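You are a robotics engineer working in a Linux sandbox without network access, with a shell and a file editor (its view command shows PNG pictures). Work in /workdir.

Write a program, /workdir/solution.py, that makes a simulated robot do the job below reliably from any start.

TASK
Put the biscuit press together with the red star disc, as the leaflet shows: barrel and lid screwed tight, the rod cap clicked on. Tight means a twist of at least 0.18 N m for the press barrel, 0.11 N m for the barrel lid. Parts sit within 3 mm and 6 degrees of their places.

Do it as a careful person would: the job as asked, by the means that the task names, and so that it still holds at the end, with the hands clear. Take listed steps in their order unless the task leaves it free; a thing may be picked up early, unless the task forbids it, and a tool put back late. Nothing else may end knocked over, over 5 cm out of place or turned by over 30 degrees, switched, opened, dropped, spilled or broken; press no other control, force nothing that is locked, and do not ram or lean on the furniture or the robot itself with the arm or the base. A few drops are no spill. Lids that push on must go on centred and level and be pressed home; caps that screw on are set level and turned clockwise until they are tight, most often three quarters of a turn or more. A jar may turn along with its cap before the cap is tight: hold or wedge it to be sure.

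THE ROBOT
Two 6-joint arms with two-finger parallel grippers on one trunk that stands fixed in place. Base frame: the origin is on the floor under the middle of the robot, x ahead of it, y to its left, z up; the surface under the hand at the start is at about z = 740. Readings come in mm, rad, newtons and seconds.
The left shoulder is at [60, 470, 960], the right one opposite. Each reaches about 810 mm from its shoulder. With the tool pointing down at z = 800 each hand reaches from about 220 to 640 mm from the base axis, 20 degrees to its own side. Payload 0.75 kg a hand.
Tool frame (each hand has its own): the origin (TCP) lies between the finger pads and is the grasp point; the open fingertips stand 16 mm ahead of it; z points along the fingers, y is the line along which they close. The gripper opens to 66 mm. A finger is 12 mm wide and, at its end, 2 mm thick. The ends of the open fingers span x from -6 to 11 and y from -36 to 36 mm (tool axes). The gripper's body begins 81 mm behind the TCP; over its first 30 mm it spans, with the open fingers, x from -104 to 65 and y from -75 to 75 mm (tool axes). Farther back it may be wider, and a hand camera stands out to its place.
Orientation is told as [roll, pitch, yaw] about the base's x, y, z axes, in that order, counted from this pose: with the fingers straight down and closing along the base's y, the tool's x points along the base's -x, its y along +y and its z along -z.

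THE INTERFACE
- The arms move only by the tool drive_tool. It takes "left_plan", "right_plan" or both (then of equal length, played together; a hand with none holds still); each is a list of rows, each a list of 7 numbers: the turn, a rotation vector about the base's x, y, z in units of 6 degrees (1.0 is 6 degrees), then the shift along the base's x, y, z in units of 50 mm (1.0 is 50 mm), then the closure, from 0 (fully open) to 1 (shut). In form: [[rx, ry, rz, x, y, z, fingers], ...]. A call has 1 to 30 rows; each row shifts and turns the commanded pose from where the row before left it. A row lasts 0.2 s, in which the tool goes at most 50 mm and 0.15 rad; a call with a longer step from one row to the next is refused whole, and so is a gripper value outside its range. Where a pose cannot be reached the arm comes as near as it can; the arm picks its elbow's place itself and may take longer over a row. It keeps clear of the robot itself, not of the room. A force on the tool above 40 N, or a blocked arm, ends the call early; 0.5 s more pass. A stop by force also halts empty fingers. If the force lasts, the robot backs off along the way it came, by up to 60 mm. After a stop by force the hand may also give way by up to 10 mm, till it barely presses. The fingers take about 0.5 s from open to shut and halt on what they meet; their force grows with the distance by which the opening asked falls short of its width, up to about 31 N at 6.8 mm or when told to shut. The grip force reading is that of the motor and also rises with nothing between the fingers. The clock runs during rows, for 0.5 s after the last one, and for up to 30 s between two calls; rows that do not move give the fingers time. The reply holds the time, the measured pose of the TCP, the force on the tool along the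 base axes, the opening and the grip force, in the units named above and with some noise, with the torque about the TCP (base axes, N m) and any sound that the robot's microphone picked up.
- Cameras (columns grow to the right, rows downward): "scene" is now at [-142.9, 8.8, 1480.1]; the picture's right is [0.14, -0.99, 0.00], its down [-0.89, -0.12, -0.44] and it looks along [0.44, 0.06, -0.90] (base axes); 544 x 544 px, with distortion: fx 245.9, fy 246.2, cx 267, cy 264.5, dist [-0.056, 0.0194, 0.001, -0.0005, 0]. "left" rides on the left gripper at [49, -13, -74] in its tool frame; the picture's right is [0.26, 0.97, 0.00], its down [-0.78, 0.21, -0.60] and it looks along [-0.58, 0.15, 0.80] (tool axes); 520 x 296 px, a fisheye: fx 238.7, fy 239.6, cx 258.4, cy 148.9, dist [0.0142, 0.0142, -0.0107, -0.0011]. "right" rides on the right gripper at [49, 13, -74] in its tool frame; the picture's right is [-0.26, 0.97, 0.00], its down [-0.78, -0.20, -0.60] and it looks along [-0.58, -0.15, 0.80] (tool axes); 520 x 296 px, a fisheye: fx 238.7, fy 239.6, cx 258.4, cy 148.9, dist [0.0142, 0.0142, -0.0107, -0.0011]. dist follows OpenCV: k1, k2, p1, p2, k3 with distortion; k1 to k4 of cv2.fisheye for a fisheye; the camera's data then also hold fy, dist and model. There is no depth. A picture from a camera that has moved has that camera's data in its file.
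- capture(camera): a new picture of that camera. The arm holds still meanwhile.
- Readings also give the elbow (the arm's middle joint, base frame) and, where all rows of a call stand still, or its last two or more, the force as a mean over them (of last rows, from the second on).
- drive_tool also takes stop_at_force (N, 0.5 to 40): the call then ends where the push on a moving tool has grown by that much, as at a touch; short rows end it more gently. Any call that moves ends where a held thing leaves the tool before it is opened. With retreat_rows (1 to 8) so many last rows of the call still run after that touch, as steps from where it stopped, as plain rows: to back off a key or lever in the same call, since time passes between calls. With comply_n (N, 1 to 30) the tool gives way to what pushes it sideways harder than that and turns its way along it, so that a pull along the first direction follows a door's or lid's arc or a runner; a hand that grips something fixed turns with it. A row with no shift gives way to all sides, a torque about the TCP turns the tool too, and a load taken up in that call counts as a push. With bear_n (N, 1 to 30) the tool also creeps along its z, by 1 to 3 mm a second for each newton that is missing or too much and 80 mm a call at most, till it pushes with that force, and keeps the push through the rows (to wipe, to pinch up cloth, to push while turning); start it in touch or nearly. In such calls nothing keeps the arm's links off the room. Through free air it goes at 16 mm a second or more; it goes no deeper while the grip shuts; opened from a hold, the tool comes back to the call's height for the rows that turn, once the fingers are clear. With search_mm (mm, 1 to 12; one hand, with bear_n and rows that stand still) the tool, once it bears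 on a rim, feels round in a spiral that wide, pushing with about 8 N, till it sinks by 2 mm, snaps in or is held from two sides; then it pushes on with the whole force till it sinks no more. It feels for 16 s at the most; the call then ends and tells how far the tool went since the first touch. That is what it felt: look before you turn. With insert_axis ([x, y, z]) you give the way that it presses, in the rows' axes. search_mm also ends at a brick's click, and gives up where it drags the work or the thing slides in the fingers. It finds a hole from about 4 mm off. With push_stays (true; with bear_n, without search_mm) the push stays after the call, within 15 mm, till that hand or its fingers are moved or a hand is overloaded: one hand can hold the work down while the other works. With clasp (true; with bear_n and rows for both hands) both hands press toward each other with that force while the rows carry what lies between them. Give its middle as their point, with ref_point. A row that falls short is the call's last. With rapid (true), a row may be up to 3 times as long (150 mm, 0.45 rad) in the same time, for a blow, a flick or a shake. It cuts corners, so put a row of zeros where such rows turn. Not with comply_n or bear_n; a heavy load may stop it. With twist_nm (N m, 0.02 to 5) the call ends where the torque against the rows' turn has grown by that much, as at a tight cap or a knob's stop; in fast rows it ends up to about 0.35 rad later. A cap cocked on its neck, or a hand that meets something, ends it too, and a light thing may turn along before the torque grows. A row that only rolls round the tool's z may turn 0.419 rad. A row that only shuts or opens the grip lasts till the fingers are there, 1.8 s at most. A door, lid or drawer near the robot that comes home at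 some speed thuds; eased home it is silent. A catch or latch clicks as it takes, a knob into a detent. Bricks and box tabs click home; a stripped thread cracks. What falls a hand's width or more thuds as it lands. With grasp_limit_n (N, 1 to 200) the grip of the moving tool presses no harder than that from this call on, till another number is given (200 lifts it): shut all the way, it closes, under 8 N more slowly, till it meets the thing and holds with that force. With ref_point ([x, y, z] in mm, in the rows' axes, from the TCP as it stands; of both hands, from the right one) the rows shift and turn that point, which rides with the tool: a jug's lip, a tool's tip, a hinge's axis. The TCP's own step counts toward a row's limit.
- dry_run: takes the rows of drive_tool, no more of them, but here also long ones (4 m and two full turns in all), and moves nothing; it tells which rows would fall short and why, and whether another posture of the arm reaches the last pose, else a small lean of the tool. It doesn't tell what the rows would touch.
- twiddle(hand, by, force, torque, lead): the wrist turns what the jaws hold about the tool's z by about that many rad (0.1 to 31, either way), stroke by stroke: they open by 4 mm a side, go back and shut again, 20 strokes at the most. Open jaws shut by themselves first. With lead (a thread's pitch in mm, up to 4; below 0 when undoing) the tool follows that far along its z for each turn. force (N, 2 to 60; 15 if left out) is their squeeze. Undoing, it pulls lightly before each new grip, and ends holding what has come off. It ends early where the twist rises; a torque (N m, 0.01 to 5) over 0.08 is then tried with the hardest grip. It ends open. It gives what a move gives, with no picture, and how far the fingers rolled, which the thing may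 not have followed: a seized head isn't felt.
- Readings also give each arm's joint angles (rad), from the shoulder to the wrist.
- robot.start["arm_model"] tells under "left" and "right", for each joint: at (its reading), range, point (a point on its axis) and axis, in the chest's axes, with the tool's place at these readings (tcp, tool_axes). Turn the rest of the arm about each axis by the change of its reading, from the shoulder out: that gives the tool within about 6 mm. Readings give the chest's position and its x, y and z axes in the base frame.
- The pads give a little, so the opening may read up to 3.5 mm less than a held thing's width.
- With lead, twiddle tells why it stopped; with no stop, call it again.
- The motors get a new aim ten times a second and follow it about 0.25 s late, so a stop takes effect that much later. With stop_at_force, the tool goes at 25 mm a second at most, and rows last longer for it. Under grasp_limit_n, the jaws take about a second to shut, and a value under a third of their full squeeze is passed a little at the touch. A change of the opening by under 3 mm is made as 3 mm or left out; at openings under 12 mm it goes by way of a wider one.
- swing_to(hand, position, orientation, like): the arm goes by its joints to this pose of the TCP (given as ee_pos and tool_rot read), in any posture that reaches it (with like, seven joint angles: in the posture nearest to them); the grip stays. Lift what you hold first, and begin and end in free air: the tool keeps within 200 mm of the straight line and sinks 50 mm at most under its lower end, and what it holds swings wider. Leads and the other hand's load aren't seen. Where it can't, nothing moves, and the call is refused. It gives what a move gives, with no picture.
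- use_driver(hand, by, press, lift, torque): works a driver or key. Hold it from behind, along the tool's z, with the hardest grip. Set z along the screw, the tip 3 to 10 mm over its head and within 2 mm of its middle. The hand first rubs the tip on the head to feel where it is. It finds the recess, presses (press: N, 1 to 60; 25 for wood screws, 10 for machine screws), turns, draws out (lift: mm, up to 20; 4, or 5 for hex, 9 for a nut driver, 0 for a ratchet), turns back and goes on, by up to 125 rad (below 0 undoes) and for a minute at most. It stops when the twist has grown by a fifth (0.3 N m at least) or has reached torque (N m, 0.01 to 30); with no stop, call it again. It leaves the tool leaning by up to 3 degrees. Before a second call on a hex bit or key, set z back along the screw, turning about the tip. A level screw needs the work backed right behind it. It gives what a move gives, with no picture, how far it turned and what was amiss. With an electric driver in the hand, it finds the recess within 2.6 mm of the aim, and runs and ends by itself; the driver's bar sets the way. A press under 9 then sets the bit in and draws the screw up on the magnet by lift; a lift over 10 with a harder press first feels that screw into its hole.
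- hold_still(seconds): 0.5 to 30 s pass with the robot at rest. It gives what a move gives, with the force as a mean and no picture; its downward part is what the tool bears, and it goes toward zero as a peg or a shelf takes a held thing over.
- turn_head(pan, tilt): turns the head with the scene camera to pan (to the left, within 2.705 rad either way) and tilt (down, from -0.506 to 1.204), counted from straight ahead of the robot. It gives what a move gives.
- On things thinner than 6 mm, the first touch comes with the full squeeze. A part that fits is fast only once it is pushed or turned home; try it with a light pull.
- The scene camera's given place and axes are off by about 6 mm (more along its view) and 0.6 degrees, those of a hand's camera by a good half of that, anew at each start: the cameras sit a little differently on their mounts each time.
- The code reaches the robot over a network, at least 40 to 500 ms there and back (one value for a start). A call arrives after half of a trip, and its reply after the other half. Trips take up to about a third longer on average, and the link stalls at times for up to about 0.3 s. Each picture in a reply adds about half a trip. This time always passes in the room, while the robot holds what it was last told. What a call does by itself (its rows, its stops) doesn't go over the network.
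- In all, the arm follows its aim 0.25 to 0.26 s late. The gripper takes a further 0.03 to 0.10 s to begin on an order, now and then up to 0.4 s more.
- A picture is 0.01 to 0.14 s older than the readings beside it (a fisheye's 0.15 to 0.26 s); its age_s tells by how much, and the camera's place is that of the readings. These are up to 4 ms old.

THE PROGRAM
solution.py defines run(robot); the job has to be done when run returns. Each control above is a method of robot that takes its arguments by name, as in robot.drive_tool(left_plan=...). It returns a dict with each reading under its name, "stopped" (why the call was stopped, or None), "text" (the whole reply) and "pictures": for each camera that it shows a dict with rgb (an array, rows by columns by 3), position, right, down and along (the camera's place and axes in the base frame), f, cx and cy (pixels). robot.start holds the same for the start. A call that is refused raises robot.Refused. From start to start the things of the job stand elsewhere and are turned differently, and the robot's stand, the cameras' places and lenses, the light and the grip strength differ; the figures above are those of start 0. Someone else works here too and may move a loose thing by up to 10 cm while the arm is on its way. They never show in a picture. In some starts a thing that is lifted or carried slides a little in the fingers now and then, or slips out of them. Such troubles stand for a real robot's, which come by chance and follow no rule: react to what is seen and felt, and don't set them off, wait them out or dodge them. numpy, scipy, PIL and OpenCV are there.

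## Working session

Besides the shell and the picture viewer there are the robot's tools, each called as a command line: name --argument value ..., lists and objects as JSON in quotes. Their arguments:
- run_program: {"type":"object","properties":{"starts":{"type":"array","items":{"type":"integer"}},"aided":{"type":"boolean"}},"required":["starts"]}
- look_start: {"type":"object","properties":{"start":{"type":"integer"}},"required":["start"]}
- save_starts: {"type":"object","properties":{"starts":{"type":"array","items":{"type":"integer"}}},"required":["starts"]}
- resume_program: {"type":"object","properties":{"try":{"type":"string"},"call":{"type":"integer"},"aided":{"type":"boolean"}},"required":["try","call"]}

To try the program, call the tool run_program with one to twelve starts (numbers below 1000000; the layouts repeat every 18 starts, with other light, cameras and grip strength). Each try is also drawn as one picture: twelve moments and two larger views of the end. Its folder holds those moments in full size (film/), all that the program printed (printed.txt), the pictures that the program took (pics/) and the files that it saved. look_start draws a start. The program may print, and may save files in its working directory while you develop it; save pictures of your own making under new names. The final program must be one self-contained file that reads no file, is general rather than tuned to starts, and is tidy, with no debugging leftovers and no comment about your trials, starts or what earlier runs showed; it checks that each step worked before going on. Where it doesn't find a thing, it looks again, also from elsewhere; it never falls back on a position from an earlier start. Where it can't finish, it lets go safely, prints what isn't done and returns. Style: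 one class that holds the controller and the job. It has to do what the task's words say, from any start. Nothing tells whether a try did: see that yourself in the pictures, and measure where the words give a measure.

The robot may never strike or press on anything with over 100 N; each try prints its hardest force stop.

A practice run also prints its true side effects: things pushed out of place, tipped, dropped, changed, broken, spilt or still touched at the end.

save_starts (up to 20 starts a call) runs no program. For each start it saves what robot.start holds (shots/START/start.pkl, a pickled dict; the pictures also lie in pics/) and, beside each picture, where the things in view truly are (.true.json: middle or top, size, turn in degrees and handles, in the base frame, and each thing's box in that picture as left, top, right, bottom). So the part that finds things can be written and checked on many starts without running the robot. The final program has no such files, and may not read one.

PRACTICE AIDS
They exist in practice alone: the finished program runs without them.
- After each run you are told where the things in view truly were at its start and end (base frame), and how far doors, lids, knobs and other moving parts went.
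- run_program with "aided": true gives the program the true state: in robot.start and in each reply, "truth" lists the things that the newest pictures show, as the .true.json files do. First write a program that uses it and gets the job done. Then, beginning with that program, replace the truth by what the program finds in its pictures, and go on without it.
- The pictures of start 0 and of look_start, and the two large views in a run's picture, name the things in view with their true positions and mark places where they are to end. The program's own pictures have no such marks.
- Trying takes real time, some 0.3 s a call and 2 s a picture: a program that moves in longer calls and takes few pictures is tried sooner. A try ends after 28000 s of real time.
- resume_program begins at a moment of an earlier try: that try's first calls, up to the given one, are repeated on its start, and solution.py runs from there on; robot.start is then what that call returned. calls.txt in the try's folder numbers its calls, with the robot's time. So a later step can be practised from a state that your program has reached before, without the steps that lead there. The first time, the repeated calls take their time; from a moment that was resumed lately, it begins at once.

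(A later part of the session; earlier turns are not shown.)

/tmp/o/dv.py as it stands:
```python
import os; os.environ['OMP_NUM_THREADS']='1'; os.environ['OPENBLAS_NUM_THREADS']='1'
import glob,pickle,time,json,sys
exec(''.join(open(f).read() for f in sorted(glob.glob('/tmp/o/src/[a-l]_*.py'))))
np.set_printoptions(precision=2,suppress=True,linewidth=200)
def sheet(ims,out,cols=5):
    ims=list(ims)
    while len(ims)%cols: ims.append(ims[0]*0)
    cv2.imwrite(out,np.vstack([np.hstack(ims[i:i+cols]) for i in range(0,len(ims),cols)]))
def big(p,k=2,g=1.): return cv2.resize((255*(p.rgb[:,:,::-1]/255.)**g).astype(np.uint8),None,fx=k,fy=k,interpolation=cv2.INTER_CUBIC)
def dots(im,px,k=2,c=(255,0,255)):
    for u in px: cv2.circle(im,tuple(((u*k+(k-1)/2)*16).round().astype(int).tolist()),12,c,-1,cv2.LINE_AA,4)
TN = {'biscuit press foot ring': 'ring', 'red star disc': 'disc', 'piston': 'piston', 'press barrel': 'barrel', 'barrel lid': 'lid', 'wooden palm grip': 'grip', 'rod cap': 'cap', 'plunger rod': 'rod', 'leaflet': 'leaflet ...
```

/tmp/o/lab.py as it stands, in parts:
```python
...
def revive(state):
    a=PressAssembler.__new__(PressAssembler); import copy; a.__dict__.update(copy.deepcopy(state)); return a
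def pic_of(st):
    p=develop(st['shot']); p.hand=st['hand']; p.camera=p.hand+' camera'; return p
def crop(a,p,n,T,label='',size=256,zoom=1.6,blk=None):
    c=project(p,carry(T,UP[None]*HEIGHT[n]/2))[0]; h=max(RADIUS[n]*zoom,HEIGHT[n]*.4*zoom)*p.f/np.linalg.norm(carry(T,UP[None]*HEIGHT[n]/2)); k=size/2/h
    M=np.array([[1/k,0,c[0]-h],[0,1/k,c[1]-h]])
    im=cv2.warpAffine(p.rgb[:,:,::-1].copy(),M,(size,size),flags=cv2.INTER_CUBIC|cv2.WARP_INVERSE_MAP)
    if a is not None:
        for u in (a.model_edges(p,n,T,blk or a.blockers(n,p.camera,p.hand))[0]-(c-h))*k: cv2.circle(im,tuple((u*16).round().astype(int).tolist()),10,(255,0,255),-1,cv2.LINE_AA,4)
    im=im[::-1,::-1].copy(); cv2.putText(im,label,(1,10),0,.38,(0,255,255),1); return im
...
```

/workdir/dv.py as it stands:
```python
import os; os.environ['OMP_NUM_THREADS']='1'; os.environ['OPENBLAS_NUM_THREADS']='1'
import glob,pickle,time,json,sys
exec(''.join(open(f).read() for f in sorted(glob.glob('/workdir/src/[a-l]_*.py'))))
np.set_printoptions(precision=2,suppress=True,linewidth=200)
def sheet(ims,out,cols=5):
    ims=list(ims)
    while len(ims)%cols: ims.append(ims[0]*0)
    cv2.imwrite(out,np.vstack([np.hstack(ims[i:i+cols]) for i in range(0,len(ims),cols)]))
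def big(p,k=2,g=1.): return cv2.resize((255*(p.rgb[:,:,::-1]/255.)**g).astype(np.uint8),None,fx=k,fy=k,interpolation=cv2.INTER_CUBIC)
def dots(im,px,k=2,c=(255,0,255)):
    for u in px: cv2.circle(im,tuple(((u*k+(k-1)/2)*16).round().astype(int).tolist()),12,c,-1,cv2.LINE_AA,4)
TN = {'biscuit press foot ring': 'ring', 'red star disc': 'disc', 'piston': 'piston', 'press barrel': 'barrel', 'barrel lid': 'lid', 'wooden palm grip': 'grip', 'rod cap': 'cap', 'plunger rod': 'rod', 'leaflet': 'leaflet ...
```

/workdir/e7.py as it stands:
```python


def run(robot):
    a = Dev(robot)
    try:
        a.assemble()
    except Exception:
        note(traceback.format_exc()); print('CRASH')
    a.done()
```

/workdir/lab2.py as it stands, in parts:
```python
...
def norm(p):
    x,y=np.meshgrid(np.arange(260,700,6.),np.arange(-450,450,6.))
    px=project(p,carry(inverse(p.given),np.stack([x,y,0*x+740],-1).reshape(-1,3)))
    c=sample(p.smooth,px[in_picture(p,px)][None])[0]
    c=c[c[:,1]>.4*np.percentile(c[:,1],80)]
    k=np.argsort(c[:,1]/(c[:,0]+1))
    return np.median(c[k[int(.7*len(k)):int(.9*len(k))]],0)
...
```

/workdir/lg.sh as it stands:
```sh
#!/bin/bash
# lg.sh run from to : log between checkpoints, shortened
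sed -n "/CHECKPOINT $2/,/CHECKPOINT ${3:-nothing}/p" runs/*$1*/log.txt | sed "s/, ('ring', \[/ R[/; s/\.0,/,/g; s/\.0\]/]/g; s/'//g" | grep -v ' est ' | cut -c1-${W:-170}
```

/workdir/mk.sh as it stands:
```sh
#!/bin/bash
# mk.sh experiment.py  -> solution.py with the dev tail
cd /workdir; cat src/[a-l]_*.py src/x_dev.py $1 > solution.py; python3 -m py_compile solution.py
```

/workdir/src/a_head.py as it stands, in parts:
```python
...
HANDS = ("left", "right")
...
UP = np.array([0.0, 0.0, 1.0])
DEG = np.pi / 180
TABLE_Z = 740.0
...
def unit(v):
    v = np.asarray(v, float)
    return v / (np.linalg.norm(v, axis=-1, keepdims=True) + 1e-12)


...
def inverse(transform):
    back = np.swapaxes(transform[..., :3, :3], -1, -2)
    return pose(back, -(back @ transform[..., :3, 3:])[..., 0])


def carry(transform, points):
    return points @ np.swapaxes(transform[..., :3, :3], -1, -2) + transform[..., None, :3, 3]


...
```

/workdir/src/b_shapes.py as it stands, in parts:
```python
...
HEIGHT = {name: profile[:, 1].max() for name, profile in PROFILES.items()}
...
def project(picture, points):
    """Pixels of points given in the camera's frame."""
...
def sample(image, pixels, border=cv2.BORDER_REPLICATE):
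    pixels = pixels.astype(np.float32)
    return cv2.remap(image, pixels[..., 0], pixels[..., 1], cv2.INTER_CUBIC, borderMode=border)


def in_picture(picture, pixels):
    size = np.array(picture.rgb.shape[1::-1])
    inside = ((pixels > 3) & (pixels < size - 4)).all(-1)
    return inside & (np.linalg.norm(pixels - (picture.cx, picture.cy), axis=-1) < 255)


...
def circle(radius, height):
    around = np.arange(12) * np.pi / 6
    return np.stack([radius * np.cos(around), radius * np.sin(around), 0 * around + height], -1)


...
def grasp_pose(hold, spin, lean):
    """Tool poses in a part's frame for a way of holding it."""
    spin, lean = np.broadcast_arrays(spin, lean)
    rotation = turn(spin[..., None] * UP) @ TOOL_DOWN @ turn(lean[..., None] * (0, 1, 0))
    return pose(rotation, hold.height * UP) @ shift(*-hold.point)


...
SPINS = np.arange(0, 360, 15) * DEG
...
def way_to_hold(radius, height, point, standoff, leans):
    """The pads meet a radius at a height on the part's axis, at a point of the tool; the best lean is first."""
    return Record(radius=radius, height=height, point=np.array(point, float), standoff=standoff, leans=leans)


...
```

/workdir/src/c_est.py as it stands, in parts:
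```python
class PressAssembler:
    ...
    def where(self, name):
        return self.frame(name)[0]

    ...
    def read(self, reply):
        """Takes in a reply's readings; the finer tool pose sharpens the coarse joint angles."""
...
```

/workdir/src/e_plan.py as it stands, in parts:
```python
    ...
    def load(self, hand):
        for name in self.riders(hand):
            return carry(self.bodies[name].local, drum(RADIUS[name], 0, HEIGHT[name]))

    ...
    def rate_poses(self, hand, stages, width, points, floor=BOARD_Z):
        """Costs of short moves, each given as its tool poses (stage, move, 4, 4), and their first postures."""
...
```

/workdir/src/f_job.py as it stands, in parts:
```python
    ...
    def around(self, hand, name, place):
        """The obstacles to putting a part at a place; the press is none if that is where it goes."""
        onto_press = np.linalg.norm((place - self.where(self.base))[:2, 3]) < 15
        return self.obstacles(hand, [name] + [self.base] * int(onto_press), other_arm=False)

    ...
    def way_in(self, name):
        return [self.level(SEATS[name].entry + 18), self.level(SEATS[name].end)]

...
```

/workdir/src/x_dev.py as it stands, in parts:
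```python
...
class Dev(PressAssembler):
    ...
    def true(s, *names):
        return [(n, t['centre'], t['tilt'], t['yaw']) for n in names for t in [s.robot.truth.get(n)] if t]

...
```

```bash
cd /workdir && cat src/f_job.py
```

```text
    # ---- Handling

    def holder(self, name):
        parent = self.bodies[name].parent if name in self.bodies else None
        return parent if parent in HANDS else None

    def around(self, hand, name, place):
        """The obstacles to putting a part at a place; the press is none if that is where it goes."""
        onto_press = np.linalg.norm((place - self.where(self.base))[:2, 3]) < 15
        return self.obstacles(hand, [name] + [self.base] * int(onto_press), other_arm=False)

    def plan_grasp(self, name, holds, places, part=None):
        """Picks hand, hold and opening so that the part can be taken and brought to the poses `places`."""
        part = self.where(name) if part is None else part
        floor = min(BOARD_Z, carry(part, SKINS[name])[:, 2].min())
        options = []
        for hand, (rank, hold) in product(HANDS, enumerate(holds)):
            if self.riders(hand) not in ([], [name]):
                continue
            spin, lean = (grid.ravel() for grid in np.meshgrid(SPINS, np.array(hold.leans) * DEG))
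            grasps = grasp_pose(hold, spin, lean)
            cost = 0.4 * np.arange(len(hold.leans)) + (4 if name == "rod" else 0.5) * rank
            if len(places):
                stages = np.array([place @ grasps for place in places])
                there = self.rate_poses(hand, stages, 2 * hold.radius + 10, self.around(hand, name, places[-1]),
                                        TABLE_Z - 3)[1]
                cost += there.reshape(len(hold.leans), -1).min(1)
            cost = np.repeat(cost, len(SPINS))
            stages = np.array([part @ grasps @ shift(z=-back) for back in (hold.standoff + 30, hold.standoff, 0)])
            points = self.obstacles(hand, [name], other_arm=False)
            for width, penalty in ((min(OPEN, 2 * hold.radius + 20), 0), (2 * hold.radius + 9, 1.5)):
                q, here = self.rate_poses(hand, stages, width, points, floor)
                best = (cost + here).argmin()
                options.append(Record(cost=(cost + here)[best] + penalty, hand=hand, q=q[best], width=width,
                                      tool=part @ grasps[best], lean=lean[best], hold=hold))
        return min(options, key=lambda option: option.cost)

    def plan_carry(self, hand, name, places):
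        """The posture, and its cost, for bringing a held part to the poses `places`, turned about its axis at will."""
        spins = pose(turn(SPINS[:, None] * UP))
        stages = np.array([place @ spins @ inverse(self.bodies[name].local) for place in places])
        q, cost = self.rate_poses(hand, stages, self.arms[hand].width + 6, self.around(hand, name, places[-1]),
                                  TABLE_Z - 6)
        cost += 0.3 * q[:, 5]**2
        return Record(cost=cost.min(), q=q[cost.argmin()])

    def grasp_target(self, name, plan):
        """The planned grasp, brought onto the part's latest pose."""
        part = self.where(name)
        closing = part[:3, :3].T @ plan.tool[:3, 1]
        return part @ grasp_pose(plan.hold, np.array(np.arctan2(-closing[0], closing[1])), plan.lean)

    def recognise(self, hand, name, afresh=False):
        """Looks at a part, and at what it sits on, from near. Afresh, every way that it may lie is tried."""
        picture, parent = self.take_picture(hand), self.bodies[name].parent
        if parent is not None:
            self.observe(picture, parent)
        elif afresh and len(MARKS[name].tilts) > 1:
            tracked = self.evidence(picture, self.unclaimed(picture, name), name, self.track(picture, name))
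            if self.detect(picture, name, max(tracked + 0.03, LEAST_EVIDENCE)):
                return True
        return self.observe(picture, name)

    def approach(self, name, holds, places):
        """Brings the open fingers round a part, guided by the hand's camera."""
        for _ in range(4):
            plan = self.plan_grasp(name, holds, places)
            if not np.isfinite(plan.cost):
                raise RuntimeError(f"the {name} can't be taken as it lies")
            hand, hold, before = plan.hand, plan.hold, self.where(name)
            self.make_room(hand, plan.tool[:3, 3])
            self.set_fingers(hand, OPEN)
            self.travel(hand, plan.q)
            if not self.recognise(hand, name, afresh=True):
                self.doubt(name, "isn't where it was seen")
            now = self.where(name)
            if np.linalg.norm((now - before)[:3, 3]) < 20 and angle(now[:3, 2], before[:3, 2]) < 9 * DEG:
                break
        else:
            self.doubt(name, "doesn't lie still")
        self.line(hand, self.grasp_target(name, plan) @ shift(z=-hold.standoff))
        if not self.recognise(hand, name):
            self.line(hand, self.where(hand) @ shift(z=-30))
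            self.doubt(name, "isn't where it was seen")
        self.set_fingers(hand, plan.width)
        target = self.grasp_target(name, plan)
        self.trim(hand, target @ shift(z=-hold.standoff), hold.point, 1.5)
        self.line(hand, target @ shift(z=-1), speed=5)
        self.recognise(hand, name)
        self.trim(hand, self.grasp_target(name, plan), hold.point, 0.7, 1.1 if hold.point[2] > 13 else 0.7)
        self.arms[hand].hold = hold
        return hand

    def grip(self, hand, name):
        """Shuts the fingers on a part, which they draw to their middle. It can still slide and swivel there."""
        body, hold = self.bodies[name], self.arms[hand].hold
        self.attach(name, hand)
        self.set_fingers(hand, 0)
        self.check_hold(hand, name)
        self.loosen(name, slack(1, 0.7, 2, hold.height))
        centre = carry(body.local, hold.height * UP[None])[0] * (1, 0, 1)
        axis = body.local[:3, 2]
        pinched = pose(align(axis, unit(axis * (1, 0, 1))) @ body.local[:3, :3], centre) @ shift(z=-hold.height)
        closing = pinched[1, :3]
        rows = np.array([np.r_[closing, 0, 0, 0] / 0.5, np.r_[0, 0, 0, np.cross(UP, closing)] / (1 * DEG)])
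        rows = rows @ adjoint(shift(z=-hold.height))
        self.correct(name, hand, pinched, rows.T @ rows)
        body.play = spread_at(inverse(body.local) @ shift(*hold.point), [1, 0.2, 1.3, 0.4 * DEG, 2 * DEG, 0.4 * DEG])

    def check_hold(self, hand, name):
        """Ends the attempt if the fingers' opening says that they don't hold the part; it is taken to have fallen."""
        if abs(self.arms[hand].width - 1.92 * self.arms[hand].hold.radius + 0.5) > 3.5:
            self.let_go(hand, None, back=25)
            if self.bodies[name].parent is None:
                part = self.where(name)
                self.bodies[name].local = shift(z=min(0, BOARD_Z - carry(part, SKINS[name])[:, 2].min())) @ part
            self.doubt(name, "isn't between the fingers")

    def let_go(self, hand, parent, back=45.0, opening=10.0):
        """Opens a little and draws the fingers back."""
        self.relax(hand)
        for name in self.riders(hand):
            self.attach(name, parent)
            self.bodies[name].play = free_play(name)
            self.loosen(name, slack(1, 1, 1))
        self.set_fingers(hand, self.arms[hand].width + opening)
        self.line(hand, self.where(hand) @ shift(z=-back), speed=6)

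    def lift(self, hand, name):
        """Grips a part and lifts it clear of what it lies on or in, unless it is on its way into the press."""
        on_press = name in self.riders(self.base)
        self.grip(hand, name)
        if not self.entered(name):
            rise = SEATS[name].entry + 15 - self.height_of(name) if on_press else 45 if name == "rod" else 30
            self.line(hand, shift(z=rise) @ self.where(hand), speed=6)
            self.check_hold(hand, name)
        self.look(hand, [name])
        return hand

    def take(self, name, places):
        """Gets a part into a hand in such a way that it can be brought to the poses `places`."""
        for _ in range(3):
            hand = self.holder(name)
            if hand is None:
                self.locate(name)
                if np.isfinite(self.plan_grasp(name, HOLDS[name], places).cost):
                    hand = self.lift(self.approach(name, HOLDS[name], places), name)
            if hand is not None:
                self.check_hold(hand, name)
                if (any(self.arms[hand].hold is hold for hold in HOLDS[name])
                        and np.isfinite(self.plan_carry(hand, name, places).cost)):
                    return hand
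            self.restage(name, places)
        raise RuntimeError(f"the {name} can't be taken in a way that suits")

    def restage(self, name, places):
        """Takes a part in any way, and puts it down at a spot from which it can be brought to `places`."""
        hand, options = self.holder(name), []
        cost = 0.2 * spacing_from(self.middle(name)) + 3 * np.maximum(330 - GROUND[..., 0], 0)
        cost += 3 * np.maximum(170 - spacing_from(self.middle(self.base)), 0) * (name != self.base)
        for arm in self.arms.values():
            spot = self.free_spot(np.hypot(RADIUS[name], HEIGHT[name] / 2),
                                  cost + np.abs(spacing_from(arm.shoulder) - 380), [name])
            for rest in resting_poses(name, spot):
                way = [shift(z=35) @ rest, rest]
                onward = self.plan_grasp(name, HOLDS[name], places, rest).cost + 2 * (rest[2, 2] < 0.5)
                if np.isfinite(onward):
                    plan = self.plan_carry(hand, name, way) if hand else self.plan_grasp(name, SPARE_HOLDS[name], way)
                    options.append((onward + plan.cost, way))
        cost, way = min(options, key=lambda option: option[0], default=(np.inf, None))
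        if not np.isfinite(cost):
            self.doubt(name, "can't be moved as it lies")
        self.set_down(hand or self.lift(self.approach(name, SPARE_HOLDS[name], way), name), name, way)

    def carry_to(self, hand, name, places):
        plan = self.plan_carry(hand, name, places)
        if not np.isfinite(plan.cost):
            raise RuntimeError(f"the {name} can't be brought to its place as it is held")
        self.make_room(hand, places[0][:3, 3])
        self.travel(hand, plan.q)
        self.check_hold(hand, name)

    def tool_for(self, hand, name, place):
        """The tool pose that brings a held part onto the axis and height of `place` with the least turn."""
        part = self.where(name)
        goal = pose(align(part[:3, 2], place[:3, 2]) @ part[:3, :3], place[:3, 3])
        return goal @ inverse(self.bodies[name].local)

    def set_down(self, hand, name, way):
        """Puts a held part on the table, at the last of the poses `way`."""
        self.carry_to(hand, name, way)
        self.look(hand, [name])
        above = self.tool_for(hand, name, shift(z=8) @ way[-1])
        self.line(hand, above)
        self.trim(hand, above, self.arms[hand].hold.point, 1.2)
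        self.line(hand, shift(z=-12) @ above, speed=2.5, touching=True)
        self.let_go(hand, None)
        self.loosen(name, slack(2, 2, 3))
        if not self.look(hand, [name])[name]:
            self.doubt(name, "didn't stay where it was put")
        self.bodies[name].evidence = SURE_EVIDENCE

    # ---- Fitting

    def level(self, height, guide=None):
        """The pose on a guide's axis, or the press's, at a height above the press's foot."""
        axis = self.where(guide or self.base)
        return axis @ shift(z=(carry(self.where(self.base), height * UP[None])[0] - axis[:3, 3]) @ axis[:3, 2])

    def height_of(self, name):
        return self.relative(name, self.base)[0][2, 3]

    def entered(self, name, off=7.0, tilt=12 * DEG):
        """Whether a part is on the press's axis and has begun to go in."""
        part = self.relative(name, self.base)[0]
        return (name in SEATS and np.linalg.norm(part[:2, 3]) < off and part[2, 2] > np.cos(tilt)
                and SEATS[name].low - 5 < part[2, 3] < SEATS[name].entry - 2)

    def seated(self, name):
        seat = SEATS[name]
        return self.entered(name, 4.0, seat.lean) and seat.low < self.height_of(name) < seat.high

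    def way_in(self, name):
        return [self.level(SEATS[name].entry + 18), self.level(SEATS[name].end)]

    def supervise(self, hand, name, bearing):
        """Sets the other hand's camera on the place where a held part goes in."""
        point = self.level(min(SEATS[name].entry, self.height_of(name)))[:3, 3]
        side = np.sign(self.arms[OTHER[hand]].shoulder[1])
        self.watch(OTHER[hand], point, side * bearing, 25, drop=max(self.height_of(name) - SEATS[name].end, 0))

    def line_up(self, hand, name, guide, mouth, aside, tolerance):
        """Holds a part just over a mouth, from where the shoulder alone takes it in; both cameras check."""
        names = [*self.stack(), name]
        foot = self.bodies[name].local[:3, 3]
        for _ in range(5):
            self.check_hold(hand, name)
            views = [self.look(side, names) for side in (OTHER[hand], hand)]
            for needed in (self.base, name):
                if not any(view[needed] for view in views):
                    self.doubt(needed, "doesn't show")
            entry = self.level(mouth, guide) @ shift(*aside)
            way = self.rates(hand, entry[:3, 3])[:, 1]
            hover = shift(*(HOVER * way / way[2])) @ entry
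            miss = inverse(hover) @ self.where(name)
            self.trace('miss', miss[:3, 3], angle(miss[:3, 2], UP) / DEG)
            off = np.linalg.norm(miss[:2, 3])
            if off < tolerance and abs(miss[2, 3]) < 1.5 and miss[2, 2] > np.cos(1.5 * DEG):
                return
            target = self.tool_for(hand, name, hover)
            if miss[2, 3] > 5:
                if off > 2:
                    self.line(hand, shift(z=miss[2, 3] - 2) @ target, speed=4)
                self.line(hand, shift(z=1.5) @ target, speed=5)
            self.trim(hand, target, foot, tolerance)
            if off < 1.5 and abs(miss[2, 3]) < 3:
                return

    def feed(self, hand, name, guide, mouth, depth, tolerance, force=0.0):
        """Gets a held part `depth` deep into a narrow mouth, trying round about while it is held up."""
        arm = self.arms[hand]
        if self.height_of(name) < mouth - depth - 1:
            return
        for count, aside in enumerate(SEARCH):
            if count % 2:
                self.supervise(hand, name, BEARINGS[count // 2 % 3])
            self.line_up(hand, name, guide, mouth, aside * tolerance, tolerance)
            rate = -self.rates(hand, self.where(name)[:3, 3])[2, 1]
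            for extra in (1, 3):
                step = (self.height_of(name) - mouth + depth + extra) / rate
                self.drive(hand, arm.q + np.outer([0.5, 1], [0, step, 0, 0, 0, 0]), touching=True)
                self.trace('sank', name, mouth, self.relative(name, self.base)[0][:3, 3], self.reply[hand + "_ft_force"], self.true(name, "ring"))
                if self.height_of(name) < mouth - depth:
                    return
            if force:
                lowest = self.where(hand)[2, 3] - (self.height_of(name) - mouth + depth)
                self.press(hand, self.where(name)[:3, 3], force, lowest)
                self.trace('pressed', name, mouth, self.relative(name, self.base)[0][:3, 3], self.reply[hand + "_ft_force"], self.true(name, "ring"))
                if self.height_of(name) < mouth - depth:
                    return
                self.relax(hand)
            self.drive(hand, [arm.q - [0, (mouth + HOVER - min(self.height_of(name), mouth)) / rate, 0, 0, 0, 0]])
        raise RuntimeError(f"the {name} doesn't go in")

    def lower(self, hand, name, guide, height, force=0.0):
        """Lowers a held part along its guide in stages, until it is at a height or held up against a force."""
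        load, step = min(max(self.push(hand) - 3, 0), force), 12
        for _ in range(40):
            self.check_hold(hand, name)
            before = self.height_of(name)
            if before < height + 1.5:
                break
            stage = max(height, before - step)
            stopped = self.line(hand, self.tool_for(hand, name, self.level(stage, guide)), speed=4, touching=True,
                                load=load * self.share(hand, self.where(name)[:3, 3]))
            self.trace('lowered', name, stage, load, self.relative(name, self.base)[0][:3, 3], self.reply[hand + "_ft_force"], self.true(name, "ring"))
            now = self.height_of(name)
            if stopped or now > before - 1.5 and (load >= force or self.push(hand) > force):
                break
            load = np.clip(load + 0.45 * (now - stage), 0, force)
            step = 12 if self.push(hand) < 19 else 6

    def bring(self, name):
        """Fetches a part and holds it over the press, seen from two sides by the other hand; None if it sits already."""
        hand = self.holder(name)
        if hand is None or not self.entered(name):
            self.place_press()
        if hand is None:
            self.locate(name)
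            if self.seated(name):
                return None
        places = self.way_in(name)
        hand = self.take(name, places)
        if not self.entered(name):
            self.carry_to(hand, name, places)
        self.supervise(hand, name, BEARINGS[1])
        self.look(OTHER[hand], [*self.stack(), name])
        self.supervise(hand, name, BEARINGS[2])
        return hand

    def release(self, hand, name, height, **how):
        """Lets go of a part on the press, and checks that it comes to sit at about a height.

        One that is held up well above its place is drawn back instead.
        """
        seat = SEATS[name]
        if name != "piston" and self.holder(name) and self.height_of(name) > seat.high + 2:
            self.relax(hand)
            self.line(hand, shift(z=seat.entry + 12 - self.height_of(name)) @ self.where(hand), speed=4)
            raise RuntimeError(f"the {name} is held up")
        self.let_go(hand, self.base, **how)
        self.put(name, self.base, shift(z=height), seat.play)
        self.locate(name)
        for side in (OTHER[hand], hand):
            self.look(side, self.stack())
        self.trace('confirm', name, height, self.relative(name, self.base)[0][:3, 3], angle(self.relative(name, self.base)[0][:3, 2], UP) / DEG)
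        if not self.seated(name):
            raise RuntimeError(f"the {name} doesn't sit right")

    def screw(self, name, torque, height):
        """Turns a part clockwise, stroke by stroke, until it takes a torque, and checks that it is down at a height.

        The hand's push holds the press on the table. It is raised as long as the press turns along too early.
        """
        self.seat(name, shift(z=self.height_of(name)), 1.5)
        hold = SCREWING_HOLDS[name]
        hand = self.approach(name, [hold], [])
        arm, force, twists = self.arms[hand], 10.0, [0.0] * 3
        for _ in range(9):
            self.drive(hand, np.linspace(arm.q, np.r_[arm.q[:5], -STROKE], 12)[1:])
            self.look(hand, self.stack())
            target = self.grasp_target(name, Record(tool=self.where(hand), hold=hold, lean=0.0))
            self.trim(hand, target, hold.point, 0.8)
            lowest = self.where(hand)[2, 3] - 9
            self.set_fingers(hand, 0)
            self.check_hold(hand, name)
            tight = False
            while arm.q[5] < STROKE - 0.2 and not tight and len(twists) < 150:
                self.press(hand, self.where(name)[:3, 3], force, lowest)
                roll = 0.2 if twists[-1] > 0.11 else min(1.1, STROKE - arm.q[5])
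                self.aim_along(hand, [arm.aim + [0, 0, 0, 0, 0, roll]] * 3)
                twists.append(self.reply[hand + "_ft_torque"][2])
                self.trace('turned', arm.q[5], twists[-1], (arm.aim - arm.q - arm.bias)[5] * 1e3, self.reply[hand + "_ee_pos"], self.reply[hand + "_ft_force"], self.true(name, "ring"))
                tight = min(twists[-3:]) > 0.11 and np.mean(twists[-3:]) > torque
                if 0.11 < twists[-1] < torque + 0.02:
                    force = min(force + 3, 27)
            self.loosen(self.base, slack(3, 0, 0))
            if tight:
                self.release(hand, name, height, back=hold.standoff)
                if abs(self.height_of(name) - height) < 3:
                    return
                break
            self.relax(hand)
            self.set_fingers(hand, OPEN)
            self.loosen(name, slack(0.2, 2, 0))
        raise RuntimeError(f"the {name} isn't screwed home")
```

```bash
cd /workdir && cat lab.py q6.py && cat e8.py && ls runs | tr '\n' ' ' && cat det.sh && cat det.py | head -80
```

```text
exec(open('dv.py').read())
def revive(state):
    a=PressAssembler.__new__(PressAssembler); import copy; a.__dict__.update(copy.deepcopy(state)); return a
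def pic_of(st):
    p=develop(st['shot']); p.hand=st['hand']; p.camera=p.hand+' camera'; return p
def crop(a,p,n,T,label='',size=256,zoom=1.6,blk=None):
    c=project(p,carry(T,UP[None]*HEIGHT[n]/2))[0]; h=max(RADIUS[n]*zoom,HEIGHT[n]*.4*zoom)*p.f/np.linalg.norm(carry(T,UP[None]*HEIGHT[n]/2)); k=size/2/h
    M=np.array([[1/k,0,c[0]-h],[0,1/k,c[1]-h]])
    im=cv2.warpAffine(p.rgb[:,:,::-1].copy(),M,(size,size),flags=cv2.INTER_CUBIC|cv2.WARP_INVERSE_MAP)
    if a is not None:
        for u in (a.model_edges(p,n,T,blk or a.blockers(n,p.camera,p.hand))[0]-(c-h))*k: cv2.circle(im,tuple((u*16).round().astype(int).tolist()),10,(255,0,255),-1,cv2.LINE_AA,4)
    im=im[::-1,::-1].copy(); cv2.putText(im,label,(1,10),0,.38,(0,255,255),1); return im
if __name__=='__main__':
  out=[]
  for d in sorted(glob.glob('runs/00[89]_start*')):
    L=pickle.load(open(d+'/log.pkl','rb')); truth=L['states'][-1]['truth']
    for i,st in enumerate(L['states']):
        if i in (0,1,4,7): continue
        p=pic_of(st); a=revive(st['state'])
        for n in ['disc','lid','ring','piston','barrel','rod','grip','cap']:
            t=truth.get(n)
            if not t: continue
            c=np.array(t['centre']); tilt=t['tilt']*DEG
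            px=project(p,carry(inverse(a.where(p.camera)),c[None]))
            if not in_picture(p,px)[0]: continue
            best=None
            for az in (np.arange(0,360,30 if n=='barrel' else 60) if tilt>3*DEG else [0]):
                ax=np.array([np.sin(tilt)*np.cos(az*DEG),np.sin(tilt)*np.sin(az*DEG),np.cos(tilt)])
                T=pose(align(UP,ax),c)@shift(z=-HEIGHT[n]/2)
                a.put(n,None,T,[1.5]*3+[(10 if tilt>3*DEG else .5)*DEG]*2+[1e-3])
                e,s=a.relative(n,p.camera)
                f=a.match(p,n,e,s@a.covariance@s.T+np.eye(6)*1e-6)
                if f and (best is None or f.merit>best[0].merit): best=(f,T)
            if best and best[0].score>.4 and best[0].count>40:
                a.put(n,None,best[1],[1.5]*3+[(10 if tilt>3*DEG else .5)*DEG]*2+[1e-3])
                a.observe(p,n)
                out.append((d,i,n,a.last_fit.pose,a.last_fit.score,a.last_fit.count))
            else:
                del a.bodies[n]
                out.append((d,i,n,None,best and best[0].score,best and best[0].count))
    print(d,flush=True)
  pickle.dump(out,open('lab.pkl','wb'))
# q6.py run part n... : raw crops round a part
exec(open('lab.py').read().split("if __name__")[0])
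ims=[]
for spec in sys.argv[2:]:
    run,ns=spec.split(':'); L=pickle.load(open(f'runs/{run}/log.pkl','rb')); want=set()
    for x in ns.split(','):
        lo,hi=(x.split('-')*2)[:2] if '-' in x else (x,x); want|=set(range(int(lo),int(hi)+1))
    for st in L['states']:
        if st['n'] not in want: continue
        p=pic_of(st); a=revive(st['state']); n=sys.argv[1]
        ims.append(crop(a if os.environ.get('M') else None,p,n,a.relative(n,p.camera)[0],f"{run[-3:]} {st['n']}{p.hand[0]}",int(os.environ.get('S',256)),float(os.environ.get('Z',1.3))))
        t=st['truth']; print(run,st['n'],[(k,t[k]['centre'],t[k]['tilt']) for k in os.environ.get('T','disc,ring').split(',') if k in t])
sheet(ims,'v/m.png',int(os.environ.get('C',6)))


def run(robot):
    global ATTEMPTS
    ATTEMPTS = 3
    t = round(robot.start['time'])
    a = Dev.resume(robot, '020_start87', n=113) if t < 300 else Dev.resume(robot, '024_start87', n=163)
    try:
        a.persist(a.fit_disc); a.checkpoint('fit_disc')
    except Exception:
        note(traceback.format_exc()); print('CRASH')
    a.done()
002_start1 003_start0 004_start1 005_start11 006_start10 006_start2 006_start4 007_start0 008_start18 008_start19 008_start20 008_start21 008_start22 008_start23 008_start24 008_start25 008_start26 009_start27 009_start28 009_start29 009_start30 009_start31 009_start32 009_start33 009_start34 009_start35 010_start37 010_start39 010_start48 011_start39 011_start41 011_start48 012_start39 013_start39 014_start39 015_start39 016_start39 016_start41 016_start48 017_start39 018_start36 018_start39 018_start40 018_start41 018_start43 018_start45 019_start54 019_start55 019_start56 019_start57 019_start58 019_start60 019_start61 019_start62 019_start63 019_start67 019_start68 019_start70 020_start74 020_start76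 020_start77 020_start78 020_start80 020_start82 020_start83 020_start84 020_start85 020_start86 020_start87 020_start89 021_start87 022_start87 023_start87 024_start87 025_start87 026_start87 027_start87 028_start87 029_start87 (python3 det.py 0 2 ${1:-0} > d0.txt 2>&1 & python3 det.py 1 2 ${1:-0} > d1.txt 2>&1; wait); cat d0.txt d1.txt | sort -n
python3 -c "
exec(open('dv.py').read()); ims=sum([pickle.load(open(f'ims{i}.pkl','rb')) for i in (0,1)],[]); print(len(ims)); sheet(ims,'v/m.png',12)"
exec(open('lab.py').read().split("if __name__")[0])
TN={'blue disc':'blue','yellow disc':'yellow','racked rod':'rod'}
ims=[]; W=[]
for d in sorted(glob.glob('runs/00[89]_start*'))[int(sys.argv[1])::int(sys.argv[2])]:
    t0=time.time()
    L=pickle.load(open(d+'/log.pkl','rb')); truth=L['states'][-1]['truth']; S=pickle.load(open(d+'/scene.pkl','rb'))
    a=revive(L['states'][2]['state']); a.table_colours={}; a.base='ring'; a.robot=Record(capture=lambda camera:S); a.map_table()
    line=f"{int(d[-2:])-18}"; found={}; lf=''; det=a.detect
    def detect(p,n,least):
        if det(p,n,least):
            ev=a.bodies[n].evidence; found[n]=(i,ev); t=truth.get(TN.get(n,n)); T=a.where(n)
            if np.linalg.norm(carry(T,UP[None]*HEIGHT[n]/2)[0]-t['centre'])>70 or abs(angle(T[:3,2],UP)/DEG-t['tilt'])>15 or ev<float(sys.argv[3]):
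                ims.append(crop(a,p,n,a.last_fit.pose,f"{int(d[-2:])-18} {n[:4]} {a.last_fit.merit:.2f} {ev:.2f}",128,2.2))
    a.detect=detect
    for i in (2,5,3,6):
        st=L['states'][i]; p=pic_of(st)
        for h in HANDS: a.arms[h].q=st['state']['arms'][h].q
        a.take_picture=lambda h:p; a.scan(p.hand,AT_THE_START); lf+=f' {a.last_fit.score:.2f}/{a.last_fit.count}' if a.last_fit else ' -'
    pickle.dump({k:v for k,v in vars(a).items() if k not in ('robot','detect','take_picture','last_fit')},open(f'v/surv{int(d[-2:])-18}.pkl','wb'))
    t=truth.get('leaflet'); T=a.where('leaflet')
    if t: line+=f" leaflet {(carry(T,np.array([[96.5,0,0]]))[0]-t['centre'])[:2].round()} {np.arctan2(T[1,0],T[0,0])/DEG-t['yaw']-90:.1f}"+lf
    for n in AT_THE_START:
        t=truth.get(TN.get(n,n))
        if n not in a.bodies: line+=f' | {n} MISSING'; continue
        T=a.where(n); c=carry(T,UP[None]*HEIGHT[n]/2)[0]; e=np.linalg.norm(c-t['centre']); et=angle(T[:3,2],UP)/DEG-t['tilt']
        line+=f" | {n[:4]}{found[n][0]} {found[n][1]:.2f} {e:.0f},{et:.0f}"+('!!' if e>35 or abs(et)>10 else '')
    print(line,round(time.time()-t0),flush=True)
pickle.dump(W,open(f'v/w{sys.argv[1]}.pkl','wb')); pickle.dump(ims,open(f'ims{sys.argv[1]}.pkl','wb'))
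```

```bash
cd /workdir && ./lg.sh 020_start85 fit_grip fit_cap | cut -c1-200 | head -80; python3 - <<'E'
import json,glob
for s in range(18):
    for f in sorted(glob.glob(f'shots/{s}/pics/*scene.true.json')):
        L=json.load(open(f))
        L=L if isinstance(L,list) else L.get('things',L)
        print(s,[(t['name'][:9],t.get('tilt')) for t in L if t.get('tilt') and t['tilt']>3 and t['name']!='leaflet'])
E
```

```text
#514 t1161 CHECKPOINT fit_grip
#514 t1161 FIND cap
#517 t1170 detected cap 0.36 [ 265.1 -282.4  757.9] tilt 94
#518 t1179 r cap 0.50/63 d0,0.0 s0 | leaflet 0.80/53 d0,0.0 s0
#522 t1197 r leaflet 0.67/41 d0,0.0 s0
#523 t1197 plan cap right cost 2.8 lean -62 h 10 w 40 [0.5 0.5 1.9 0.3 1.2 0.5]
#525 t1207 r cap! 0.24/123 d6.4,5.7 s0
#525 t1207 SETBACK fit_cap the cap isnt where it was seen
#525 t1207 FIND cap
#528 t1225 r leaflet 0.80/52 d0,0.0 s0
#529 t1225 plan cap right cost 3.1 lean 62 h 10 w 40 [ 0.5  0.5  1.9  0.3  1.2 -2.7]
#530 t1234 r leaflet 0.63/40 d0,0.0 s0
#531 t1234 detected cap 0.35 [ 283.1 -282.   751.6] tilt 92
#531 t1234 plan cap right cost 5.1 lean 90 h 10 w 40 [ 0.8  0.1  2.3 -0.1  0.6  1. ]
#534 t1256 r cap 0.48/91 d0,0.0 s0
#536 t1262 r cap 0.44/126 d3.9,2.7 s1
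#539 t1266 r cap 0.47/155 d2.2,1.5 s1
#542 t1270 grip cap at [ 0.4 -0.1 -0.2] axis [57.3  0.2 -0.2]
#543 t1271    width 18.9 29.8
#544 t1274 r cap 0.42/180 d1.8,0.9 s1
#545 t1274 r cap 0.48/106 d1.9,0.4 s0
#553 t1304 l closed press 0.47/229 d2.9,0.2 s1 | plunger 0.47/290 d1.3,0.6 s2 | cap 0.54/53 d2.3,0.8 s1
#558 t1317 l closed press 0.56/127 d1.1,0.1 s0 | plunger 0.43/321 d0.4,0.7 s1 | cap 0.43/76 d1.5,0.3 s0
#559 t1317 r closed press 0.40/137 d0.5,0.2 s0 | plunger 0.44/209 d0.6,0.3 s0 | cap 0.31/103 d1.5,1.7 s15
#559 t1317 miss [-0.6 -0.3 17.8] 0.56
#563 t1324 l closed press 0.58/133 d0.8,0.1 s0 | plunger 0.46/289 d0.4,0.5 s2 | cap 0.64/69 d0.6,1.5 s1
#564 t1324 r closed press 0.46/182 d0.5,0.1 s1 | plunger 0.32/112 d0.8,0.1 s3 | cap 0.47/99 d2,1.5 s7
#564 t1324 miss [ 0.2 -0.3  0.4] 0.56
#565 t1326 sank cap 200 [  0.3   0.3 193.4] [-2.6, -1.6, 2.2] [(cap, [301, -10, 941], 2, 107.0) R[302, -10, 760], 0, 76.0)]
#566 t1328 lowered cap 191 0 [  0.9  -1.  193.4] [-3.2, -1.7, 3] [(cap, [302, -9, 941], 0, 107.0) R[302, -10, 760], 0, 76.0)]
#567 t1329 snap_on 10 3.4 [0.3, -0.9, 13.8] [(cap, [302, -9, 940], 1, 107.0) R[302, -10, 760], 0, 76.0)]
#567 t1329 snap_on 15 3.4 [0.3, -0.9, 13.8] [(cap, [302, -9, 940], 1, 107.0) R[302, -10, 760], 0, 76.0)]
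  #568 SOUND heard: snap
#568 t1331 snap_on 20 2.4 [0.7, -3, 26] [(cap, [303, -10, 939], 0, 106.0) R[302, -10, 760], 0, 76.0)]
#572 t1337 l closed press 0.61/127 d1.1,0.1 s0 | cap 0.48/110 d0,0.0 s1
#573 t1337 l closed press 0.58/127 d1.2,0.1 s0 | cap 0.47/109 d2.4,0.8 s0 | plunger 0.50/264 d0.3,0.5 s3
#573 t1337 confirm cap 192 [  0.1  -0.3 192.2] 0.23
#573 t1337 CHECKPOINT fit_cap
0 [('piston', 22), ('press bar', 87)]
1 [('piston', 21), ('press bar', 79)]
2 [('piston', 20), ('press bar', 86), ('rod cap', 30)]
3 [('press bar', 90)]
4 [('piston', 22), ('wooden pa', 26), ('press bar', 86)]
5 [('press bar', 87)]
6 [('press bar', 87)]
7 [('wooden pa', 25), ('press bar', 88), ('barrel li', 11)]
8 [('press bar', 87), ('rod cap', 86)]
9 [('piston', 21), ('press bar', 87)]
10 [('piston', 21), ('wooden pa', 25), ('press bar', 90)]
11 [('press bar', 90)]
12 [('press bar', 87)]
13 [('piston', 23), ('press bar', 79), ('rod cap', 90)]
14 [('wooden pa', 29), ('press bar', 87)]
15 [('piston', 18), ('press bar', 87), ('barrel li', 9)]
16 [('press bar', 98), ('barrel li', 9)]
17 [('piston', 18), ('press bar', 87)]
```

```bash
cd /workdir && T=cap S=256 C=6 Z=2.0 python3 q6.py cap 020_start85:517-573 | head -30
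```

```text
020_start85 517 [('cap', [277.0, -278.0, 750.0], 90)]
020_start85 519 [('cap', [277.0, -278.0, 750.0], 90)]
020_start85 523 [('cap', [277.0, -278.0, 750.0], 90)]
020_start85 525 [('cap', [277.0, -278.0, 750.0], 90)]
020_start85 527 [('cap', [277.0, -278.0, 750.0], 90)]
020_start85 529 [('cap', [277.0, -278.0, 750.0], 90)]
020_start85 531 [('cap', [277.0, -278.0, 750.0], 90)]
020_start85 535 [('cap', [277.0, -278.0, 750.0], 90)]
020_start85 537 [('cap', [277.0, -278.0, 750.0], 90)]
020_start85 540 [('cap', [277.0, -278.0, 750.0], 90)]
020_start85 545 [('cap', [278.0, -277.0, 779.0], 90)]
020_start85 553 [('cap', [302.0, -10.0, 967.0], 0)]
020_start85 558 [('cap', [302.0, -10.0, 968.0], 0)]
020_start85 559 [('cap', [302.0, -10.0, 968.0], 0)]
020_start85 563 [('cap', [302.0, -9.0, 950.0], 1)]
020_start85 564 [('cap', [302.0, -9.0, 950.0], 1)]
020_start85 572 [('cap', [302.0, -10.0, 939.0], 0)]
020_start85 573 [('cap', [302.0, -10.0, 939.0], 0)]
```

View /workdir/v/m.png

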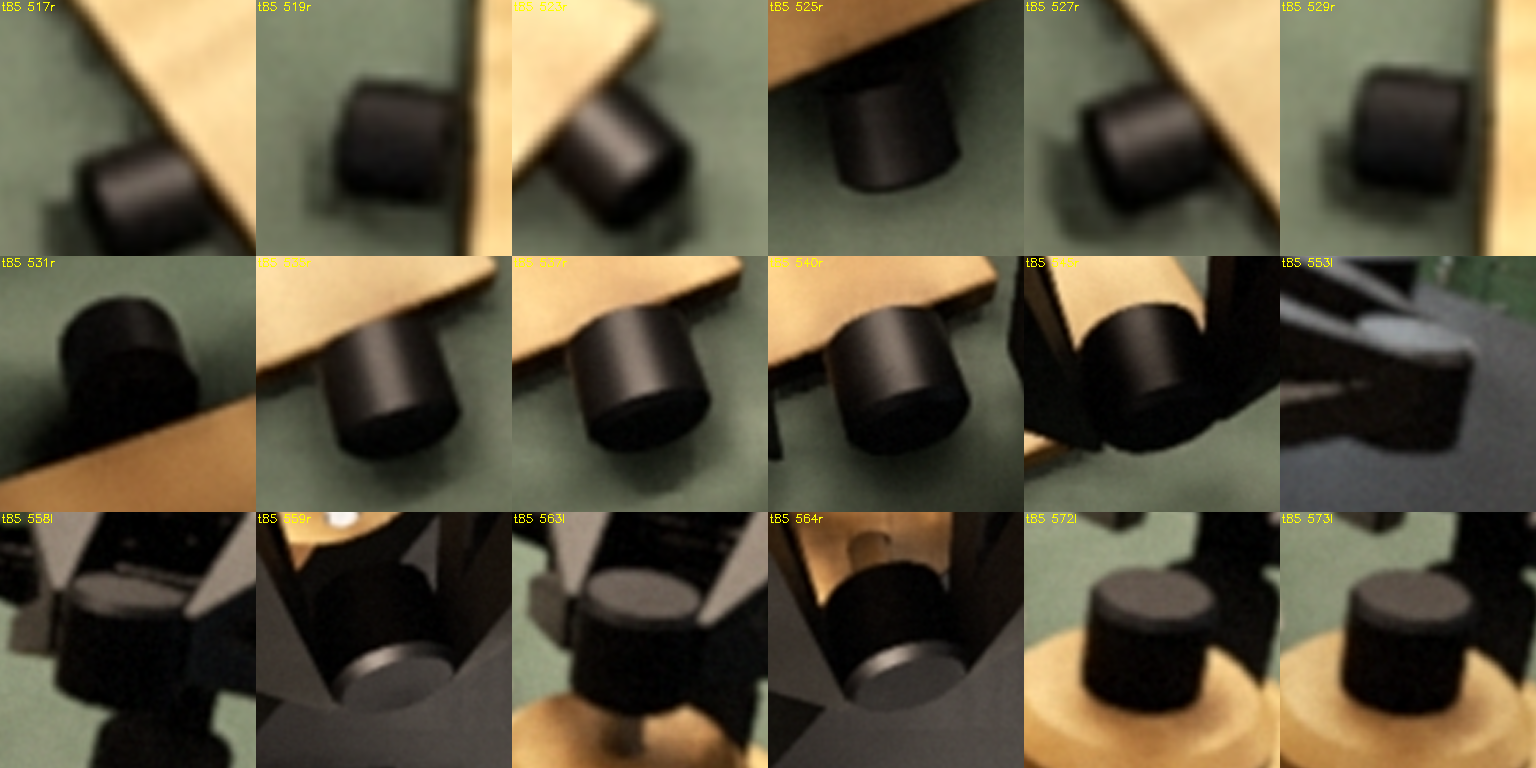

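```bash
cd /workdir && cat > t10.py <<'E'
exec(open('lab.py').read().split("if __name__")[0])
def ratio(a,p,seen):
    part=a.where(p.camera)@seen
    end=HEIGHT['cap']*(part[2,2]>0)
    eye=inverse(seen)[:3,3]-end*UP
    if abs(part[2,2])<.8: return None
    elev=abs(unit(eye)[2]) if eye[2]*part[2,2]>0 else 0
    px=p.f/np.linalg.norm(eye)*elev
    grey=p.smooth.mean(2)
    def at(r): 
        u=project(p,carry(seen,circle(r,end)))
        return sample(grey,u[None])[0] if in_picture(p,u).all() else None
    mid,rim=at(1.5),at(6.5)
    if mid is None or rim is None: return None
    return elev,px,np.median(mid),np.median(rim),np.percentile(rim,20)
rows=[];ims=[]
for d in sorted(glob.glob('runs/0[12][089]_start*')):
    try: L=pickle.load(open(d+'/log.pkl','rb'))
    except Exception: continue
    for st in L['states']:
        for n,r,f,_ in st.get('fits',[]):
            if n=='cap' and r and st['n']>40:
                p=pic_of(st); a=revive(st['state']); x=ratio(a,p,f.pose)
                if x and x[1]>.35:
                    rows.append((d[5:],st['n'],st['hand'],*x))
                    if not .8<x[2]/x[3]<1.3: ims.append(crop(None,p,'cap',f.pose,f"{d[-2:]} {st['n']} {x[2]/x[3]:.2f} {x[1]:.1f}",160,1.8))
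R=np.array([r[3:] for r in rows]); print(len(R)); print(np.percentile(R[:,2]/R[:,3],[0,1,5,50,95,100]).round(2).tolist()); print(np.percentile(R,[0,5,50,95],axis=0).round(2).tolist())
if ims: sheet(ims,'v/m.png',8)
E
time python3 t10.py
```

```text
151
[0.27, 0.38, 0.89, 1.02, 1.3, 2.78]
[[0.24, 0.37, 2.55, 3.75, 1.86], [0.41, 0.42, 6.11, 6.97, 2.97], [0.73, 1.63, 36.94, 35.84, 33.04], [0.9, 1.99, 94.69, 92.7, 88.54]]
real	0m18.723s
user	0m11.632s
sys	0m2.742s
```

View /workdir/v/m.png

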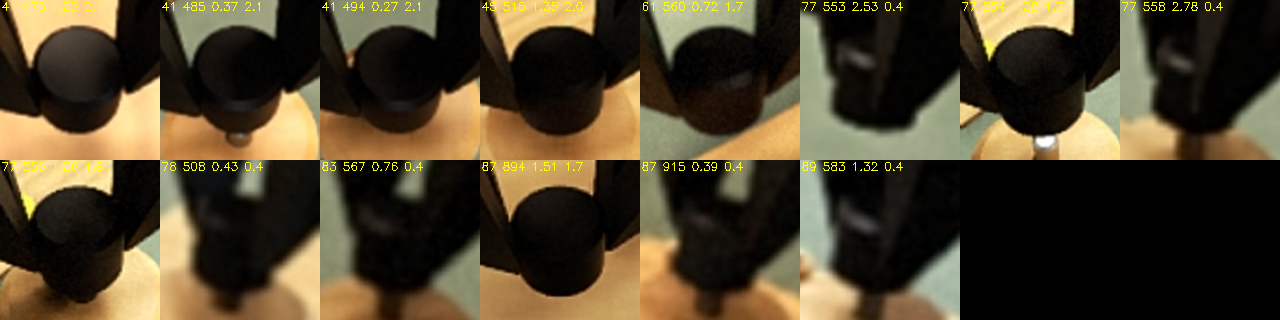

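```bash
cd /workdir && cat dv.py | head -30; cat > t11.py <<'E'
exec(open('lab.py').read().split("if __name__")[0])
for d in sorted(glob.glob('runs/020_start*')):
    L=pickle.load(open(d+'/log.pkl','rb'))
    if 'fit_grip' not in L['points']: continue
    a=revive(L['points']['fit_grip'][1]); places=a.way_in('cap'); out=[]
    hold=way_to_hold(10, 8, (3.5, 0, 12), 18, (-90,90))
    for hand in HANDS:
        for lean in (-90,90,-75,75,-105,105):
            grasps=grasp_pose(hold,SPINS,np.array(lean*DEG)); stages=np.array([p@grasps for p in places])
            q,c=a.rate_poses(hand,stages,30,a.around(hand,'cap',places[-1]),TABLE_Z-3)
            out.append(f'{c.min():4.1f}')
        out.append('|')
    print(d[5:],a.where(a.base)[:2,3].round(),*out)
E
./mk.sh e7.py; python3 t11.py
```

```text
import os; os.environ['OMP_NUM_THREADS']='1'; os.environ['OPENBLAS_NUM_THREADS']='1'
import glob,pickle,time,json,sys
exec(''.join(open(f).read() for f in sorted(glob.glob('/workdir/src/[a-l]_*.py'))))
np.set_printoptions(precision=2,suppress=True,linewidth=200)
def sheet(ims,out,cols=5):
    ims=list(ims)
    while len(ims)%cols: ims.append(ims[0]*0)
    cv2.imwrite(out,np.vstack([np.hstack(ims[i:i+cols]) for i in range(0,len(ims),cols)]))
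def big(p,k=2,g=1.): return cv2.resize((255*(p.rgb[:,:,::-1]/255.)**g).astype(np.uint8),None,fx=k,fy=k,interpolation=cv2.INTER_CUBIC)
def dots(im,px,k=2,c=(255,0,255)):
    for u in px: cv2.circle(im,tuple(((u*k+(k-1)/2)*16).round().astype(int).tolist()),12,c,-1,cv2.LINE_AA,4)
TN = {'biscuit press foot ring': 'ring', 'red star disc': 'disc', 'piston': 'piston', 'press barrel': 'barrel', 'barrel lid': 'lid', 'wooden palm grip': 'grip', 'rod cap': 'cap', 'plunger rod': 'rod', 'leaflet': 'leaflet', 'yellow round disc': 'yellow disc', 'blue flower disc': 'blue disc'}
020_start74 [365.  20.]  0.2  0.5  0.2  0.4  0.4  0.8 |  0.2  0.4  0.2  0.3  0.3  0.6 |
020_start76 [299. -17.]  0.2  0.5  0.1  0.4  0.2  0.6 |  0.2  0.4  0.2  0.3  0.4  0.5 |
020_start77 [298. -25.]  0.2  0.4  0.1  0.4  0.4  0.6 |  0.2  0.4  0.2  0.3  0.5  0.5 |
020_start78 [297.  28.]  0.2  0.4  0.2  0.3  0.5  0.6 |  0.3  0.4  0.2  0.3  0.4  0.6 |
020_start82 [298. -23.]  0.2  0.5  0.1  0.4  0.5  0.5 |  0.2  0.4  0.2  0.3  0.5  0.5 |
020_start83 [288. -27.]  0.2  0.4  0.1  0.4  0.3  0.6 |  0.2  0.4  0.2  0.3  0.5  0.5 |
020_start84 [309.  42.]  0.3  0.5  0.2  0.4  0.3  0.6 |  0.2  0.4  0.2  0.3  0.4  0.6 |
020_start85 [301. -13.]  0.2  0.4  0.1  0.4  0.2  0.6 |  0.2  0.4  0.2  0.3  0.5  0.5 |
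020_start86 [310.  14.]  0.2  0.5  0.1  0.4  0.5  0.6 |  0.2  0.4  0.2  0.3  0.4  0.5 |
020_start87 [295. -11.]  0.2  0.4  0.2  0.4  0.4  0.8 |  0.2  0.4  0.2  0.3  0.5  0.5 |
020_start89 [298.   8.]  0.2  0.4  0.2  0.3  0.4  0.7 |  0.2  0.4  0.2  0.3  0.4  0.5 |
```

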